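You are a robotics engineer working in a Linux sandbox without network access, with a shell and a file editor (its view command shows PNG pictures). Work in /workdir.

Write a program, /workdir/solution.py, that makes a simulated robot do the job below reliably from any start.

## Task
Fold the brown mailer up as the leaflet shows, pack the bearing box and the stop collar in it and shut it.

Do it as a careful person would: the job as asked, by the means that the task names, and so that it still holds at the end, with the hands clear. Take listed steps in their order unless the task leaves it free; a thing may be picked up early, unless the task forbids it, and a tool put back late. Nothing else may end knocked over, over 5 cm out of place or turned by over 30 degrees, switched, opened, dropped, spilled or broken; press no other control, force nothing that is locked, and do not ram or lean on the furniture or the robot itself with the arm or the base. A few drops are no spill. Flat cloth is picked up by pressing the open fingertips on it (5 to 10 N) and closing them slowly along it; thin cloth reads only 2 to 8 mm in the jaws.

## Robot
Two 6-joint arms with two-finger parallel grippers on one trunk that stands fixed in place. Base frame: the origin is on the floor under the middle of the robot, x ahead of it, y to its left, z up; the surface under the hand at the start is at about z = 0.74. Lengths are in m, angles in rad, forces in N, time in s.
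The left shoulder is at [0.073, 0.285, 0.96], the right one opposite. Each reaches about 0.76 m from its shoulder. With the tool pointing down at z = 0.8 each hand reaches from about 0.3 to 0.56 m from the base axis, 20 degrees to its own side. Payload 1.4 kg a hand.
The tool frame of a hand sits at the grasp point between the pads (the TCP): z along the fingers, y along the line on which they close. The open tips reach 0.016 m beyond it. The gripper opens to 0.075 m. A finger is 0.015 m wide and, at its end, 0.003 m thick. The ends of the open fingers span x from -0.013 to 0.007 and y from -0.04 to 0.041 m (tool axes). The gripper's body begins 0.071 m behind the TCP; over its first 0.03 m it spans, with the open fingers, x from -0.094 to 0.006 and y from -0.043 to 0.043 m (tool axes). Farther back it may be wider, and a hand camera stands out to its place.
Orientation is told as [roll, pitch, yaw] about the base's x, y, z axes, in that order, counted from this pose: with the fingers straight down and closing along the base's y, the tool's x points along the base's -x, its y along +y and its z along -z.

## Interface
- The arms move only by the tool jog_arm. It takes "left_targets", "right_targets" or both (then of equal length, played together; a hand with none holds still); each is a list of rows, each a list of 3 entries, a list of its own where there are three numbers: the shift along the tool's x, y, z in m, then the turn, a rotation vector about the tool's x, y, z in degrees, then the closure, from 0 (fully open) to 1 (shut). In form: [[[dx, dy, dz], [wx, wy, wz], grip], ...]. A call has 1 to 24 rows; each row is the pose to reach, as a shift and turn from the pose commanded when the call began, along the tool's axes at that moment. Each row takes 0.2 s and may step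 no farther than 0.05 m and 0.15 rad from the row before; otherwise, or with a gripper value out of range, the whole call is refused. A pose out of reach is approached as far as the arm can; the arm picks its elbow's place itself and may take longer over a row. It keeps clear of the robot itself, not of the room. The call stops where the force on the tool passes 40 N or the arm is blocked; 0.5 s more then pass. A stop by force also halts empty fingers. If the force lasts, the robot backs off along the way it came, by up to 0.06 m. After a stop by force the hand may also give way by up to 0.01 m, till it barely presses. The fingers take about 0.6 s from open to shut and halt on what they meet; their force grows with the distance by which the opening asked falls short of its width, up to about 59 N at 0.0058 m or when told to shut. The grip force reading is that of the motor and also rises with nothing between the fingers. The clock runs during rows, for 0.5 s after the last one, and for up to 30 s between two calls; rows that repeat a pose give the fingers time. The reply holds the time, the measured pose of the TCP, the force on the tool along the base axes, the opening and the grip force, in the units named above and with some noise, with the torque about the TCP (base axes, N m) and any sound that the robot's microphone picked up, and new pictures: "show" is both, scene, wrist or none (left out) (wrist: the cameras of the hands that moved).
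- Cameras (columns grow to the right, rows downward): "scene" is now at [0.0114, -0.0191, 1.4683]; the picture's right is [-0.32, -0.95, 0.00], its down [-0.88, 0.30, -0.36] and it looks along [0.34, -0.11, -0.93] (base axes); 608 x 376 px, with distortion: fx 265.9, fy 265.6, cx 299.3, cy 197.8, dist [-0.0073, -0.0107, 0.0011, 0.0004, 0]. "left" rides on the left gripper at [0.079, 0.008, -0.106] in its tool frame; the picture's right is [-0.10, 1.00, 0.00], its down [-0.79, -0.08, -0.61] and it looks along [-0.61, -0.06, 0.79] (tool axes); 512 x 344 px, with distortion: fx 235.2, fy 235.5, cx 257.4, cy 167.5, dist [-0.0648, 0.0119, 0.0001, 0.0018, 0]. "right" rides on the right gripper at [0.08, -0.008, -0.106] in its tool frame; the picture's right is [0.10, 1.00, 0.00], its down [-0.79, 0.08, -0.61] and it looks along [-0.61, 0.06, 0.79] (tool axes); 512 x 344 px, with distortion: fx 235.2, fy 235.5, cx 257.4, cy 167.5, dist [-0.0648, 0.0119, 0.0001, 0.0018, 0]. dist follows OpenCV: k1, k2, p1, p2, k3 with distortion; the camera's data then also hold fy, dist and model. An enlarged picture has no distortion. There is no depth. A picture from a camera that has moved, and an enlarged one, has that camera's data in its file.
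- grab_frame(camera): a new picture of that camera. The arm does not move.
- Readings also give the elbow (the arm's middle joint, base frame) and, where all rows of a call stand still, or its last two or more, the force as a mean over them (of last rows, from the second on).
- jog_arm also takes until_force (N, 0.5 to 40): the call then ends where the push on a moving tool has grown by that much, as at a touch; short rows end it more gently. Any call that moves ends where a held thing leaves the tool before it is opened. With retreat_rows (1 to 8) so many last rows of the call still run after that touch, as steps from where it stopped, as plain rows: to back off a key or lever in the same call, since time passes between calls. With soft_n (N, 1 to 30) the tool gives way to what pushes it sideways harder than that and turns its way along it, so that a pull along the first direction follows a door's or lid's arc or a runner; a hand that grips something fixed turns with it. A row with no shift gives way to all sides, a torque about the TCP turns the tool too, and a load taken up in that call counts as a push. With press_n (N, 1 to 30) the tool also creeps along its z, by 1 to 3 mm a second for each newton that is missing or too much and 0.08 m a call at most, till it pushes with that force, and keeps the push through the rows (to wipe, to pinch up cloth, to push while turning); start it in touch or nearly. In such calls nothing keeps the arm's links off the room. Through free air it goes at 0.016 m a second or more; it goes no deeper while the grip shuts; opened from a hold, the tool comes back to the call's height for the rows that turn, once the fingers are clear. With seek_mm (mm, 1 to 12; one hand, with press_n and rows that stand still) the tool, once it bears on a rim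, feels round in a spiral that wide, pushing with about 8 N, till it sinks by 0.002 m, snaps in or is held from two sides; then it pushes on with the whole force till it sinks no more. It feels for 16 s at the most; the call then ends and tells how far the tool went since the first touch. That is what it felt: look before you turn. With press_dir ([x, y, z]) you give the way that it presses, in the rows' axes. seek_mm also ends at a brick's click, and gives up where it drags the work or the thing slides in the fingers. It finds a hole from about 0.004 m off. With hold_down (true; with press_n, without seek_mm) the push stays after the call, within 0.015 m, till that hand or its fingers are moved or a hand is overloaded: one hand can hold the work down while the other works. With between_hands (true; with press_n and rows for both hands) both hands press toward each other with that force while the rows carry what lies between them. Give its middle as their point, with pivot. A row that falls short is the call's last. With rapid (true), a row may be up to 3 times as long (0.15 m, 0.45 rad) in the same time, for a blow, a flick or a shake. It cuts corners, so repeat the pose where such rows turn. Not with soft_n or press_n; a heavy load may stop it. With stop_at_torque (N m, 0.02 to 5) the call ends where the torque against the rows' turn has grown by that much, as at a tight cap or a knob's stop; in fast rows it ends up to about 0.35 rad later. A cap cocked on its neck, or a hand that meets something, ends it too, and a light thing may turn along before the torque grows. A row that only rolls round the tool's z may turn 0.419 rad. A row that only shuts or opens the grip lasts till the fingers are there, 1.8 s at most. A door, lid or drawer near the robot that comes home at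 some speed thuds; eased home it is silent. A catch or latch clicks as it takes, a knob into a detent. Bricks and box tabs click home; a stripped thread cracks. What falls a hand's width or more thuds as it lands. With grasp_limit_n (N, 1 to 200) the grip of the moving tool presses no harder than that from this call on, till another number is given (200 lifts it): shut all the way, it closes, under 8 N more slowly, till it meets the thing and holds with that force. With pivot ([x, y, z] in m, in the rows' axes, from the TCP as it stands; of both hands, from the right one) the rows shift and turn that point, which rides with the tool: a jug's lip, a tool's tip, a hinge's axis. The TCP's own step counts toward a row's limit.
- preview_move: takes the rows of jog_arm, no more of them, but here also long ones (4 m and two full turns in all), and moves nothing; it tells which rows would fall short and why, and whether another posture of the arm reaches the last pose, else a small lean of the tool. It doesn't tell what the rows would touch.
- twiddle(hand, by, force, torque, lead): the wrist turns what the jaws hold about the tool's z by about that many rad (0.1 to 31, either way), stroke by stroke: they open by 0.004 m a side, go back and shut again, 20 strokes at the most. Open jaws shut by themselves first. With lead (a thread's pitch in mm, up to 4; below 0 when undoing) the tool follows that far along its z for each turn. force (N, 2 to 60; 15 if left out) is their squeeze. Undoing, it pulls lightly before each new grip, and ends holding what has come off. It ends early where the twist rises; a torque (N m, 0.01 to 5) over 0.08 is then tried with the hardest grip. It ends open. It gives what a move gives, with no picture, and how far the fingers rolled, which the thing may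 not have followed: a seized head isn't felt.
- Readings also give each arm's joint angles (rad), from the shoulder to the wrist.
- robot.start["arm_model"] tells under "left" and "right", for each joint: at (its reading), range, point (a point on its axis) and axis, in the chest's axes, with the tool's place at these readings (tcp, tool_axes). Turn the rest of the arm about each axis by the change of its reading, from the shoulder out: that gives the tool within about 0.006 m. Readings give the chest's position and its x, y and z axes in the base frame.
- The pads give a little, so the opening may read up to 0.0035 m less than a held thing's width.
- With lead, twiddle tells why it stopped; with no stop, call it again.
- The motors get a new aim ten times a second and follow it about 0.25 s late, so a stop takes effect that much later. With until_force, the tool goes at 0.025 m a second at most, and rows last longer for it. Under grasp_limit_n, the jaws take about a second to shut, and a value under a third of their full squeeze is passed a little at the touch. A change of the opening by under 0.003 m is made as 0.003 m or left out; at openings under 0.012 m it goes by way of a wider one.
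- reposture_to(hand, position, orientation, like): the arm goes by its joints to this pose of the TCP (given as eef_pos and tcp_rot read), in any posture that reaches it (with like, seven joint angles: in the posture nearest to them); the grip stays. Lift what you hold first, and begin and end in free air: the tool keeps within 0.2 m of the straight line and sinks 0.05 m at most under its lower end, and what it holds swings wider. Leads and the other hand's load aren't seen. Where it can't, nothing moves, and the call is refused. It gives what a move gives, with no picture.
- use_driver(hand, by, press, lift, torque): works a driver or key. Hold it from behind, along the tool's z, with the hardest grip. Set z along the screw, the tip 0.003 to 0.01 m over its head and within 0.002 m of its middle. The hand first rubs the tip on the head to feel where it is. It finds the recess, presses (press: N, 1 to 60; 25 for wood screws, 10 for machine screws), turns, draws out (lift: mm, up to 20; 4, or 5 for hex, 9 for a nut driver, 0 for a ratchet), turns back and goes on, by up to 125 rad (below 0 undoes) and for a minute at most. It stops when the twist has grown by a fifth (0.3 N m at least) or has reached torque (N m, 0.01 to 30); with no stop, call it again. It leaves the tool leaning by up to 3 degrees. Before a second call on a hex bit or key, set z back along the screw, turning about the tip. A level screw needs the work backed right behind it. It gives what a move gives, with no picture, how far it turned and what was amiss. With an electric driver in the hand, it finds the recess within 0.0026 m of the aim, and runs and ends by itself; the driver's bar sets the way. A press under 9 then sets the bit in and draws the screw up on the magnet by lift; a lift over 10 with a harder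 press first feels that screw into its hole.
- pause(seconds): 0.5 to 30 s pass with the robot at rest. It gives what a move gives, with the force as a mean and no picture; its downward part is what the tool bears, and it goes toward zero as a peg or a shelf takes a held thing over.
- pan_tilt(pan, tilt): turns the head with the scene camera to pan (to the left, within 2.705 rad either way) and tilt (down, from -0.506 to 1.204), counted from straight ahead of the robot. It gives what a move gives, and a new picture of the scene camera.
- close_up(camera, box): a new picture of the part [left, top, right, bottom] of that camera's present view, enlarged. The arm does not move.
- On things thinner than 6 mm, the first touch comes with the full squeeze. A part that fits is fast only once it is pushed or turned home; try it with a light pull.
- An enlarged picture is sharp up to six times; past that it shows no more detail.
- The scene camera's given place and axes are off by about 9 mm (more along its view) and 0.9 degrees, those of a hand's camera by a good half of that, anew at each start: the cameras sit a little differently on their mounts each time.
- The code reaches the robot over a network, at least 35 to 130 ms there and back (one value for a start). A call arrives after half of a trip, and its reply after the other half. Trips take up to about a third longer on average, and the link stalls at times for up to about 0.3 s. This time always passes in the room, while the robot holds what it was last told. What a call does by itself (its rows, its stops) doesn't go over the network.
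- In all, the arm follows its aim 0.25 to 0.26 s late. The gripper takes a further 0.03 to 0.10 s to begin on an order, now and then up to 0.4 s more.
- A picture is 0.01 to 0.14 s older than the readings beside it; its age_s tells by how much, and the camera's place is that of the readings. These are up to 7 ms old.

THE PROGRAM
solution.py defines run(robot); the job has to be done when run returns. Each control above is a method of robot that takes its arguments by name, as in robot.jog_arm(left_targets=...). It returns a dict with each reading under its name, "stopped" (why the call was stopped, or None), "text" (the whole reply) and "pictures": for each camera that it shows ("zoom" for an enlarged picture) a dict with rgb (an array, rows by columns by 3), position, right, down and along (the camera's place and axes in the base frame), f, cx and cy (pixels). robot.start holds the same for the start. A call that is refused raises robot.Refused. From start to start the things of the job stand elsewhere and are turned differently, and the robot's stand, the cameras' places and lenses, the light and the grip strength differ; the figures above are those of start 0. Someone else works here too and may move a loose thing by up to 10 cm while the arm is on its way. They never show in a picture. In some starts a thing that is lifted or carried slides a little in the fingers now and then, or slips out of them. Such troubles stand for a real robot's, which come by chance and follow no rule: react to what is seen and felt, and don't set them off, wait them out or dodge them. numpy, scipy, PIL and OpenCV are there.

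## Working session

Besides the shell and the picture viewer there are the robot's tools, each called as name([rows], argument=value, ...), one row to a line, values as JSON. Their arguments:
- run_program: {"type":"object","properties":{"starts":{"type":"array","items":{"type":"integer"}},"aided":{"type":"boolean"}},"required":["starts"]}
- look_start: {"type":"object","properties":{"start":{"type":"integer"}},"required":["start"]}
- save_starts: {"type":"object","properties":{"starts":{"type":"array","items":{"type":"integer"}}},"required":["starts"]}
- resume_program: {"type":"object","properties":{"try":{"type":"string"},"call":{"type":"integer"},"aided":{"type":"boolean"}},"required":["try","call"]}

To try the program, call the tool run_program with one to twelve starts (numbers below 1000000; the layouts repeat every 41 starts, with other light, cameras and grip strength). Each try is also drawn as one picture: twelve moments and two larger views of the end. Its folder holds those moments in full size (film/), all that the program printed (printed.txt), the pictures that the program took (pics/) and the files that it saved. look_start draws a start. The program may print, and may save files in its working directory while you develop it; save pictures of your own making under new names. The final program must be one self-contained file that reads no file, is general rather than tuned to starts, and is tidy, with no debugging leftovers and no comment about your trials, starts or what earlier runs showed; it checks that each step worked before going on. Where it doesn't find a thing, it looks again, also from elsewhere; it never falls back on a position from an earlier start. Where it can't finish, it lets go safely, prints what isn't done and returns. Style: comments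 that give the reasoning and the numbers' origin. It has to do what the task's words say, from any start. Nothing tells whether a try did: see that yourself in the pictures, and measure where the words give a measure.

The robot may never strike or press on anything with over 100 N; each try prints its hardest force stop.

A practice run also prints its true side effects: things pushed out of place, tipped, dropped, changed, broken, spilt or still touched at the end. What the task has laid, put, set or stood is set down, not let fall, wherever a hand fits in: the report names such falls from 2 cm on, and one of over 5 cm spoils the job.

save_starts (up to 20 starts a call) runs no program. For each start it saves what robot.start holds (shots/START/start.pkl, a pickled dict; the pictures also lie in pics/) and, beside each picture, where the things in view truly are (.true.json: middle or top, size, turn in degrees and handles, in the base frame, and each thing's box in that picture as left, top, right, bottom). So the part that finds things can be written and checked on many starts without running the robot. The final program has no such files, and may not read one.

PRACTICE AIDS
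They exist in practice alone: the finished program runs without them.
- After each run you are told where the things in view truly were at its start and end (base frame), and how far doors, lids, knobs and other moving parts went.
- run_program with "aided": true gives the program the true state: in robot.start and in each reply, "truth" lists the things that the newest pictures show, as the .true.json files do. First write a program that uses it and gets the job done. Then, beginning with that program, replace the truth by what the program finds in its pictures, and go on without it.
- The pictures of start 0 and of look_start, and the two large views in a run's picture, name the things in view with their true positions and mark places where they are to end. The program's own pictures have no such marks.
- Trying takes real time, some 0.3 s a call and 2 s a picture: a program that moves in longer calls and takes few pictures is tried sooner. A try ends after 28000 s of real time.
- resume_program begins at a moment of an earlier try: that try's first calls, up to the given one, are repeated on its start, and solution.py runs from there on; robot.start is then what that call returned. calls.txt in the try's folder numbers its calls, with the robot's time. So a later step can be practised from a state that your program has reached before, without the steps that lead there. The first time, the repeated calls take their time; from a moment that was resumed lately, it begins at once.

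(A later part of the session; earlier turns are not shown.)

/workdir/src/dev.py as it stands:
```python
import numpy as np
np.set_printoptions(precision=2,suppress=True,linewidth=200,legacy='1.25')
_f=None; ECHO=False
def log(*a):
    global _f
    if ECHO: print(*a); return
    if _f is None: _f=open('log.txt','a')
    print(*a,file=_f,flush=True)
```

```bash
cd /workdir && W=400 ./r2 2>&1 | tail -60; cat solution.py; cat src/i_shut.py
```

```text
/workdir/runs/069_start17/
411 738s front wall r [29.9 -55.5 44.6] e[-0 1 3] F[0.2 0.1 0.6] w2.9 | lid=-26 RLW=18 M[434, -6, 742] -92.0 tilt 1
412 740s dragged r [28.7 -49.7 44.8] e[-1 7 3] F[-1.1 2.2 1.4] w2.9 | lid=-26 RLW=18 M[399, -1, 742] -91.0 tilt 1
locate [403.1 0.3 -90.4 -22.4] moved [7.1 0.3 -0.4] 197 0.92 | lid=-27 RLW=18 M[399, -1, 741] -91.0
419 752s on wall l [-87.3 -18.5 67.4] e[2 2 1] F[-3.3 -1 19.7] w0.0 | lid=-27 M[399, -1, 741] -91.0
422 762s gripped r [33 107.3 192.1] e[-2 1 11] F[0.5 0.2 2] w2.3 | lid=-31 RLW=18 TF=48 M[400, -1, 741] -90.0
423 764s bent r [34.9 86.9 164.2] e[-0 -1 -2] F[2.3 -1.5 0.7] w2.3 | lid=-32 RLW=18 TF=109 M[400, -1, 741] -90.0
STOP 425 stopped in row 10 (right hand): the arm was blocked; the commanded pose is now the measured one
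28.06:53
import sys; sys.path.insert(0,'/workdir/src')
from i_shut import *
def run(robot):
    j=Packer.restore(robot,'062_start17',409); rig=j.rig; R,Lh='right','left'; rig.calls=408
    try:
        j.drag(R,vec(396,0,-90)); j.rest(R); j.locate(['lid'])
        j.bend_tuck(R); j.stay_lid(R); j.let_go(Lh,(60,0,60)); j.crease_wing(Lh); j.leave_tuck(R)
        j.rest(); j.locate(['lid','tuck','left wing']); j.save()
        j.take_tuck(Lh); j.stay_lid(Lh); j.crease_wing(R); j.leave_tuck(Lh)
        j.rest(); j.locate(['lid','tuck','left wing','right wing']); j.snap('wing',200,(0,30,90)); j.save()
        j.shut(R); j.rest(); robot.pause(seconds=5); rig.calls+=1; j.snap('shut'); j.st('end')
    finally:
        robot.pan_tilt(pan=2.5,tilt=-0.5)
from h_fold import *  #DEV


def facing(back, jaw):
    """Lean and roll of a hand whose wrist lies toward back and whose finger 1 lies toward jaw."""
    z = -unit(back)
    y = unit(jaw - (jaw @ z) * z)
    return attitude_of(np.column_stack([np.cross(y, z), y, z]))


class Packer(Folder):
    def pack(self, item, hand, spot, goal_roll, pitch):
        rig = self.rig
        roll, pitch, way = self.pick(item, hand, (pitch,))
        target = apply(on_table(self.place), (*spot, 0))
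        carry = on_table((*target[:2], self.place[2] - AHEAD + goal_roll - roll)) @ inverse(on_table((*item.place[:2], 0)))
        goal = Way.of(carry @ way.pose, item.width).raised(CARD)
        axis = goal.pose[:3, 2] / goal.pose[2, 2]
        over = goal.but(goal.point + 90 * (UP + 0.4 * (axis - UP)))
        rig.go({hand: [way.raised(90), over]}, step=30, settle=1)
        self.st('over', hand)
        rig.go({hand: goal.raised(12)}, step=15)
        rig.go({hand: goal.raised(-4)}, step=6, settle=1)
        self.st('set', hand)
        rig.gripping.discard(hand)
        way = rig.here(hand).but(width=item.width + 7)
        rig.go({hand: [way] * 3 + [over.but(width=way.width)]}, step=20, grasp_limit_n=200)

    def drag(self, hand, goal):
        rig = self.rig

        def astride(width):
            return self.way(hand, (30, -WALL_Y, 42), (12, -3, 90), width)
        rig.go({hand: astride(40).raised(60)})
        rig.go({hand: astride(40)}, step=15)
        rig.gripping.add(hand)
        rig.go({hand: astride(40)}, settle=4, grasp_limit_n=25)
        self.st('front wall', hand)
        pull = unit(np.r_[goal[:2] - self.place[:2], 0] + 1e-6)
        self.place = np.array(goal, float)
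        rig.go({hand: astride(40).but(force=0.6 * pull)}, step=10, settle=2)
        self.st('dragged', hand)
        rig.gripping.discard(hand)
        rig.go({hand: rig.here(hand)}, settle=3, grasp_limit_n=200)
        self.let_go(hand, (10, 0, 70))

    def on_wall(self, hand):
        way = self.way(hand, (90, -22, WALL + CARD), (30, -8, 90))
        self.touch(hand, way, 50)
        self.rig.go({hand: self.rig.here(hand, 20 * unit(0.4 * way.pose[:3, 2] - UP))}, step=14, settle=1)
        self.st('on wall', hand)

    def at_tuck(self, hand, lid, fold, width=20, depth=24, shift=0, force=(0, 0, 0)):
        T = panel_poses({**self.angles, 'lid': lid, 'tuck': fold})['tuck']
        lean = facing(T[:3, :3] @ (sin(35), cos(35), 0), T[:3, 2])
        return self.way(hand, apply(T, (35, TUCK_Y + depth, shift)), lean, width, 0, force)

    def take_tuck(self, hand):
        rig, lid = self.rig, self.angles['lid'] - 4
        fold = max(19 - lid, self.angles.get('tuck', 0))
        shift = -0.3 * (fold - self.angles.get('tuck', 0))
        rig.go({hand: [self.at_tuck(hand, lid, fold + 20, OPENING, 110, shift - 16), self.at_tuck(hand, lid, fold, OPENING, 75, shift)]})
        rig.go({hand: [self.at_tuck(hand, lid, fold, OPENING, 21, shift), self.at_tuck(hand, lid, fold, 45, 21, -2)]}, step=15)
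        rig.gripping.add(hand)
        rig.go({hand: rig.way[hand]}, settle=4, grasp_limit_n=30)
        self.st('gripped', hand)
        return lid

    def bend_tuck(self, hand):
        self.on_wall(OTHER[hand])
        lid = self.take_tuck(hand)
        self.rig.go({hand: self.at_tuck(hand, lid, 106, force=(0, 1, 0))}, step=15, settle=1)
        self.st('bent', hand)
        self.angles['tuck'] = 56

    def stay_lid(self, hand, lid=-14):
        self.rig.go({hand: self.at_tuck(hand, lid, self.angles['tuck'])}, step=15)
        self.rig.go({hand: self.rig.here(hand, turn(2, self.place[2]) @ turn(0, lid) @ (0, 0, -8))}, step=10, settle=1)
        self.angles['lid'] = lid
        self.st('stay', hand)

    def leave_tuck(self, hand):
        rig = self.rig
        rig.go({hand: rig.here(hand)}, step=10)
        rig.gripping.discard(hand)
        here = rig.here(hand).but(width=50)
        rig.go({hand: here}, settle=3, grasp_limit_n=200)
        rig.go({hand: here.but(here.point - 75 * here.pose[:3, 2])}, step=25)

    def crease_wing(self, hand, gap=14):
        rig, R = self.rig, turn(0, self.angles['back'] + self.angles['lid'] + 2)
        lean = facing(R @ (cos(28), sin(28), 0), -R[:, 2])

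        def path(fold, out=38, off=3):
            point, push = self.on('right wing', WING_X + out, LID_Y + 66, -off, right_wing=fold)
            return self.way(hand, point, lean, np.interp(fold, (15, 70, 110, 140), (0, 62, 62, 44)), -1, push)
        rig.go({hand: [path(0, 90, -20).but(force=0), path(0, 80, 12).but(force=0)]})
        rig.go({hand: path(0, 38, 12).but(force=0)}, step=20)
        self.st('behind', hand)
        self.bend(hand, path, 0, 138, 0.8, 7, stride=18)
        rig.go({hand: path(162).but(force=2 * path(162).force, width=36)}, step=8, settle=1)
        self.st('deep', hand)
        middle = Way.of(rig.way[hand].pose, 36)
        rig.go({hand: middle.but(middle.point + 8 * path(170).force, width=gap)}, settle=3)
        self.st('pinched', hand)
        rig.go({hand: middle.but(width=70)}, settle=3)
        rig.go({hand: [path(110).but(force=0), path(80, 38, 12).but(force=0), path(80, 38, 50).but(force=0)]}, step=15)
        self.angles[hand + ' wing'] = 90

    def on_lid(self, hand, lid, force=0, off=3, x=42):
        point, push = self.on('lid', x, LID_Y + np.interp(lid, (-20, 40), (98, 86)), -off, lid=lid)
        return self.way(hand, point, (38, np.interp(lid, (-20, 20), (-3, 10)), 0), 0, 0, force * push)

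    def at_corner(self, hand, lid, fold, wide=0, lift=0, force=0):
        behind = self.on('lid', 25, TUCK_Y - 34, -CARD / 2, lid=lid)[0]
        ahead = self.on('tuck', 25, TUCK_Y + 34, -CARD / 2, lid=lid, tuck=fold)[0]
        out = unit(np.cross(ahead - behind, (1, 0, 0)))
        return self.way(hand, (behind + ahead) / 2 + lift * out, facing(out + (0.4, 0, 0), ahead - behind),
                        np.linalg.norm(ahead - behind) + wide, 0, -force * out)

    def shut(self, hand):
        rig, other, lid = self.rig, OTHER[hand], self.angles['lid'] - 4
        rig.go({hand: [self.on_lid(hand, lid, 0, -10, 150), self.on_lid(hand, lid, 0, 16, 110), self.on_lid(hand, lid, 0, 16)]}, step=30)
        for lid in (0, 15, 30, 47):
            rig.go({hand: self.on_lid(hand, lid, 0.5 + lid / 30)}, step=8)
            self.st(f'lid {lid}', hand)
        tuck = self.angles['tuck']
        rig.go({other: [self.at_corner(other, 49, tuck, 6, 70), self.at_corner(other, 49, tuck, 6, 14)]}, step=30)
        for lid, fold in ((50, tuck), (50, 80), (51, 100), (52, 118), (60, 118), (69, 118)):
            rig.go({other: self.at_corner(other, lid, fold, force=1.2), hand: self.on_lid(hand, lid, 1)}, step=5, settle=1)
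            self.st(f'corner {lid} {fold}')
        rig.go({other: self.at_corner(other, 69, 118, 8, 3), hand: self.on_lid(hand, 70, 3)}, settle=2)
        rig.go({other: self.at_corner(other, 69, 118, 8, 70)}, step=15)
        self.st('tuck in', hand)
        for lid, force in ((80, 4), (91, 6), (91, 12)):
            rig.go({hand: self.on_lid(hand, lid, force)}, step=8, settle=1)
            self.st(f'lid {lid} clicks {rig.clicks}', hand)
        self.let_go(hand)
        self.angles.update(lid=90, tuck=90)
```

```bash
cd /workdir; wc -l src/*.py
```

```text
  102 src/a_geom.py
  125 src/b_arm.py
   89 src/c_mailer.py
  226 src/d_vision.py
    8 src/dev.py
  111 src/e_bench.py
   77 src/e_calib.py
  249 src/f_rig.py
  232 src/g_job.py
  229 src/h_fold.py
  139 src/i_shut.py
 1587 total
```

```bash
cd /workdir && cat src/a_geom.py src/f_rig.py
```

```text
from dev import log  #DEV
from functools import lru_cache

import cv2
import numpy as np
from scipy.optimize import least_squares
from scipy.spatial.transform import Rotation

TABLE = 740.0                       # height of the bench top in the base frame
SIDE = {'left': 1, 'right': -1}     # sign of each shoulder's y in the base frame
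OTHER = {'left': 'right', 'right': 'left'}
UP = np.array([0.0, 0.0, 1.0])


class Failed(Exception):
    """A step did not work out and cannot be repeated with any hope."""


class Missed(Exception):
    """A move went otherwise than planned; the step may be tried again after a look."""


# ---------------------------------------------------------------- geometry

def vec(*v):
    return np.array(v, float)


def unit(v):
    return np.asarray(v, float) / np.linalg.norm(v)


def sin(deg):
    return np.sin(np.radians(deg))


def cos(deg):
    return np.cos(np.radians(deg))


def angle(y, x):
    return np.degrees(np.arctan2(y, x))


def wrap(deg):
    return (deg + 180) % 360 - 180


def turn(axis, deg):
    """Rotation about axis 0, 1 or 2."""
    i, j = (axis + 1) % 3, (axis + 2) % 3
    R = np.eye(3)
    R[i, i] = R[j, j] = cos(deg)
    R[j, i] = sin(deg)
    R[i, j] = -R[j, i]
    return R


def rot(v):
    return Rotation.from_rotvec(v, degrees=True).as_matrix()


def rotvec(R):
    return Rotation.from_matrix(R).as_rotvec(degrees=True)


def pose(R=np.eye(3), p=(0, 0, 0)):
    T = np.eye(4)
    T[:3, :3], T[:3, 3] = R, p
    return T


def inverse(T):
    return pose(T[:3, :3].T, -T[:3, :3].T @ T[:3, 3])


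def apply(T, points):
    """Points taken through a pose, or through each of many poses."""
    points = np.asarray(points, float)
    return points @ np.swapaxes(T[..., :3, :3], -1, -2) + (T[..., None, :3, 3] if points.ndim > 1 else T[..., :3, 3])


def nudge(v):
    """Pose of a small shift v[:3] and turn v[3:6]."""
    return pose(rot(v[3:6]), v[:3])


def as_nudge(T):
    return np.r_[T[:3, 3], rotvec(T[:3, :3])]


def on_table(place):
    """Pose of a thing that lies on the bench at place = (x, y, yaw), or of many."""
    x, y, yaw = np.moveaxis(np.asarray(place, float), -1, 0)
    T = np.tile(pose(p=TABLE * UP), x.shape + (1, 1))
    T[..., 0, 0] = T[..., 1, 1] = cos(yaw)
    T[..., 1, 0], T[..., 0, 1], T[..., 0, 3], T[..., 1, 3] = sin(yaw), -sin(yaw), x, y
    return T


def block(xs, ys, zs):
    return np.array([(x, y, z) for x in xs for y in ys for z in zs], float)
from e_bench import *  #DEV
import pickle  #DEV


# ---------------------------------------------------------------- moving and looking

# Moves are written in a frame that lies on the bench, mostly the mailer's. AHEAD is the
# frame of a mailer that squarely faces the robot: x to the robot's right, y away from it.
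AHEAD = -90.0
UPRIGHT = turn(2, -AHEAD) @ TOOL_DOWN      # fingers down, closing along x, camera toward -y


def attitude(lean_x, lean_y, roll):
    """An upright hand, rolled about the vertical and then leant over toward +x and +y."""
    return rot((-lean_y, lean_x, 0)) @ turn(2, roll) @ UPRIGHT


def attitude_of(R):
    back = -R[:, 2]
    lean = back[:2] * np.degrees(np.arccos(np.clip(back[2], -1, 1))) / (np.linalg.norm(back[:2]) + 1e-9)
    camera = rot((-lean[1], lean[0], 0)).T @ R[:, 0]
    return vec(*lean, np.degrees(np.arctan2(camera[0], -camera[1])))


class Way:
    """A waypoint in the base frame, kept as numbers that may be interpolated.

    point is where the tip of one finger's pad (finger = 1 or -1, along the tool's y) or the
    middle between both tips (0) is to be, and force is what it is to exert there."""

    def __init__(self, numbers):
        self.numbers = numbers
        self.point, self.force = numbers[0:3], numbers[3:6]
        self.width, self.offset = numbers[9], vec(0, numbers[10], TIP)
        R = turn(2, AHEAD) @ attitude(*numbers[6:9])
        self.pose = pose(R, self.point - R @ self.offset)

    @staticmethod
    def at(place, point, lean, width=0, finger=0, force=(0, 0, 0)):
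        """From a point, lean (x, y, roll) and force given in the frame at place."""
        frame, extra = on_table(place), wrap(place[2] - AHEAD)
        lean = turn(2, extra) @ vec(*lean) + extra * UP
        return Way(np.r_[apply(frame, point), frame[:3, :3] @ force, lean, width, finger * width / 2])

    @staticmethod
    def of(T, width, side=0, force=(0, 0, 0)):
        """From a pose of the tool in the base frame, with the point side mm along the tool's y."""
        return Way(np.r_[apply(T, (0, side, TIP)), force, attitude_of(turn(2, -AHEAD) @ T[:3, :3]), width, side])

    def turned(self, by):
        """Turned about its point by a rotation vector in the base frame."""
        numbers = self.numbers.copy()
        numbers[6:9] = attitude_of(turn(2, -AHEAD) @ rot(by) @ self.pose[:3, :3])
        return Way(numbers)

    def raised(self, height):
        return self.but(self.point + height * UP)

    def toward(self, other, share):
        return Way(self.numbers + share * (other.numbers - self.numbers))

    def but(self, point=None, force=None, width=None):
        numbers = self.numbers.copy()
        for part, value in ((slice(0, 3), point), (slice(3, 6), force)):
            if value is not None:
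                numbers[part] = value
        if width is not None:
            numbers[9:] = width, numbers[10] * width / max(self.width, 1e-6)
        return Way(numbers)


class Rig:
    """The robot, with moves through true waypoints and pictures with true poses."""

    def __init__(self, robot):
        self.robot, self.reply = robot, robot.start
        self.arms = {hand: Arm(hand) for hand in SIDE}
        self.calibration = Calibration(self.arms)
        self.commanded, self.way, self.gripping, self.unsure = {}, {}, set(), set()
        self.overview = self.bench = None
        self.clicks = 0
        self.calls, self.truth = 0, {}  #DEV
        for hand in SIDE:
            self.take_pose(hand)

    def call(self, name, **arguments):
        self.calls += 1  #DEV
        reply = getattr(self.robot, name)(**arguments)
        if 'left_joint angles' in reply:
            self.reply = reply
        self.clicks += sum(line.count('click') for line in reply['text'].splitlines() if line.startswith('heard'))
        self.note(name, reply)  #DEV
        return reply

    def joints(self, hand):
        return self.arms[hand].joints(self.reply)

    def width(self, hand):
        return 1000 * self.reply[hand + '_grip_width']

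    def load(self, hand):
        """Force on the tool along the base axes."""
        return np.array(self.reply.get(hand + '_mean force', self.reply[hand + '_contact_force']), float)

    def tool(self, hand):
        return self.arms[hand].true_pose(self.joints(hand), load=self.load(hand), at=self.way[hand].offset)

    def here(self, hand, force=(0, 0, 0), side=None):
        """A waypoint where the hand has truly come to rest: its force is then the only one."""
        way = self.way[hand]
        return Way.of(self.tool(hand), way.width, way.offset[1] if side is None else side, force)

    def point(self, hand):
        """Where the point of the present waypoint has truly got to."""
        return apply(self.tool(hand), self.way[hand].offset)

    def take_pose(self, hand):
        """Goes on from where the arm stands, as the robot does after a stop."""
        T, old = self.arms[hand].true_pose(self.joints(hand)), self.way.get(hand)
        self.commanded[hand] = self.arms[hand].chain(self.joints(hand))[0]
        self.way[hand] = Way.of(T, old.width, old.offset[1]) if old else Way.of(T, self.width(hand))

    def aim(self, hand, way):
        return self.arms[hand].aim(way.pose, way.point, way.force)

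    def go(self, paths, step=45, settle=0, **options):
        """Plays {hand: waypoints} together, step mm in each row of 0.2 s."""
        paths = {hand: path if isinstance(path, list) else [path] for hand, path in paths.items()}
        rows, now = [], {hand: self.way[hand] for hand in paths}
        for i in range(max(map(len, paths.values()))):
            goal = {hand: path[min(i, len(path) - 1)] for hand, path in paths.items()}
            count = 1
            for hand in paths:
                before = self.aim(hand, now[hand]) if rows else self.commanded[hand]
                change = as_nudge(inverse(before) @ self.aim(hand, goal[hand]))
                # 8 degrees keep a row within the 0.15 rad that it may turn
                count = max(count, np.linalg.norm(change[:3]) / step, np.linalg.norm(change[3:]) / 8)
                if goal[hand].force.any():      # the jaws act sooner than the arm, so in touch they go slowly
                    count = max(count, abs(goal[hand].width - now[hand].width) / 4)
            count = int(np.ceil(count - 0.01))
            rows += [{hand: now[hand].toward(goal[hand], (k + 1) / count) for hand in paths} for k in range(count)]
            now = goal
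        self.play(rows + rows[-1:] * settle, **options)

    def play(self, rows, **options):
        """Sends rows of waypoints, split where one would step too far, 24 to a call."""
        hands, steps = list(rows[0]), []
        before = {hand: self.commanded[hand] for hand in hands}
        for row in rows:
            change = {hand: as_nudge(inverse(before[hand]) @ self.aim(hand, row[hand])) for hand in hands}
            count = int(max(max(np.linalg.norm(c[:3]) / 49, np.linalg.norm(c[3:]) / 8.5) for c in change.values())) + 1
            steps += [(row, {hand: before[hand] @ nudge(change[hand] * (k + 1) / count) for hand in hands})
                      for k in range(count)]
            before = steps[-1][1]
        self.check(rows)  #DEV
        for first in range(0, len(steps), 24):
            chunk, targets = steps[first:first + 24], {}
            for hand in hands:
                shifts = [as_nudge(inverse(self.commanded[hand]) @ poses[hand]) for _, poses in chunk]
                targets[hand + '_targets'] = [
                    [(shift[:3] / 1000).tolist(), shift[3:].tolist(),
                     1.0 if hand in self.gripping else float(np.clip(1 - row[hand].width / OPENING, 0, 1))]
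                    for shift, (row, _) in zip(shifts, chunk)]
                self.way[hand], self.commanded[hand] = chunk[-1][0][hand], chunk[-1][1][hand]
            reply = self.call('jog_arm', **targets, **options)
            short = [hand for hand in hands if f'{hand} hand out of reach' in reply['text']]
            if reply['stopped'] or short:
                for hand in SIDE if reply['stopped'] else short:
                    self.take_pose(hand)
                    self.unsure.add(hand)
                raise Missed(reply['stopped'] or 'a pose was out of reach')

    def confirm(self, hand):
        """An arm settles for a moment after a stop, so its aim is known anew only by an absolute move."""
        T = self.commanded[hand]
        try:
            self.call('reposture_to', hand=hand, position=(T[:3, 3] / 1000).tolist(),
                      orientation=Rotation.from_matrix(T[:3, :3] @ TOOL_DOWN).as_euler('xyz').tolist(),
                      like=list(self.reply[hand + '_joint angles']))
            self.unsure.discard(hand)
        except self.robot.Refused:
            pass

    def room(self, hand, poses, width=OPENING):
        """Clearance of the hand in each pose from shelf, leaflet and joint limits (3 mm to the degree)."""
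        points = apply(poses, hand_points(width))
        shelf = np.linalg.norm(np.maximum(np.maximum(SHELF.min(0) - points, points - SHELF.max(0)), 0), axis=-1)
        gaps = np.minimum(shelf - 8, self.bench.leaflet_gap(points) if self.bench else 99)
        return np.minimum(gaps.min(-1), 3 * self.arms[hand].margin(poses))

    def room_along(self, hand, ways):
        return self.room(hand, np.array([way.pose for way in ways])).min()

    def picture(self, data, hand=None):
        """A picture with its true pose and the robot's own parts marked."""
        picture = Picture(data)
        picture.arm = self.arms.get(hand)
        if hand:
            picture.joints = self.joints(hand)
            picture.mount = inverse(picture.arm.chain(picture.joints)[0]) @ picture.told
        picture.pose = self.calibration.camera(picture)
        solids = [SHELF]
        for name, arm in self.arms.items():
            solids += arm.solids(self.joints(name), self.width(name))
        picture.hide(solids, 6 if hand else int(picture.focal[0] / 130))
        self.pictures = getattr(self, 'pictures', [])[-3:] + [picture]  #DEV
        return picture

    def hand_picture(self, hand):
        return self.picture(self.call('grab_frame', camera=hand)['pictures'][hand], hand)

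    def scene_picture(self):
        """The head looks straight ahead and as far down as it can, and is never moved again."""
        self.overview = self.picture(self.call('pan_tilt', pan=0.0, tilt=1.2)['pictures']['scene'])
        return self.overview

    def close_up(self, points):
        """An enlarged part of the scene camera's view that holds these points."""
        pixels = self.overview.project(points)
        middle, half = (pixels.max(0) + pixels.min(0)) / 2, (pixels.max(0) - pixels.min(0)) / 2 + 6
        size = vec(*self.overview.size[::-1]) - 1
        half = np.minimum(max(half / size) * size, size / 2)
        middle = np.clip(middle, half, size - half)
        box = [int(round(v)) for v in (*(middle - half), *(middle + half))]
        return self.picture(self.call('close_up', camera='scene', box=box)['pictures']['zoom'])
    #DEV<
    def note(self, name, reply):
        for t in reply.get('truth') or []: self.truth[t['name'].replace('brown mailer ','')]=t
        self.fresh=[t['name'].replace('brown mailer ','') for t in reply.get('truth') or []]
        if reply.get('stopped'): log('STOP',self.calls,reply['stopped'])
        for line in reply['text'].splitlines():
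            if line and not line.startswith(('t:','left_','right_','chest','head','truth','{','[')) and not any(k in line for k in('stops so far','stopped in row','picture','joints allow','taken','cx and cy')) and len(line)<400: log('  >',self.calls,line)
    def check(self, rows):
        for hand in rows[0]:
            m=min(self.arms[hand].margin(r[hand].pose) for r in rows)
            if m<2: log('REACH',self.calls+1,hand,round(m,1),*[self.arms[hand].solve(r[hand].pose)[0].round() for r in rows if self.arms[hand].margin(r[hand].pose)==m][:1])
            if m<-4: raise Failed('reach')
        import sys; sys.path.insert(0,'/workdir'); from plan import handpts,cKDTree
        worst={}
        for r in rows:
            W={**self.way,**r}; P={h:apply(W[h].pose,handpts(int(round(W[h].width/5)*5))) for h in SIDE}
            d={'hands':cKDTree(P['left'][::2]).query(P['right'][::2],distance_upper_bound=40)[0].min()-8}
            for h in r:
                far=np.linalg.norm(P[h]-apply(W[h].pose,TIP*UP),axis=1)>55
                d['table '+h]=P[h][far,2].min()-TABLE+5; d['shelf '+h]=np.linalg.norm(np.maximum(np.maximum(SHELF.min(0)-P[h],P[h]-SHELF.max(0)),0),axis=1).min()
            for k,v in d.items(): worst[k]=min(worst.get(k,99),v)
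        bad={k:round(v) for k,v in worst.items() if v<14}
        if bad: log('NEAR',self.calls+1,bad)
    #DEV>
```

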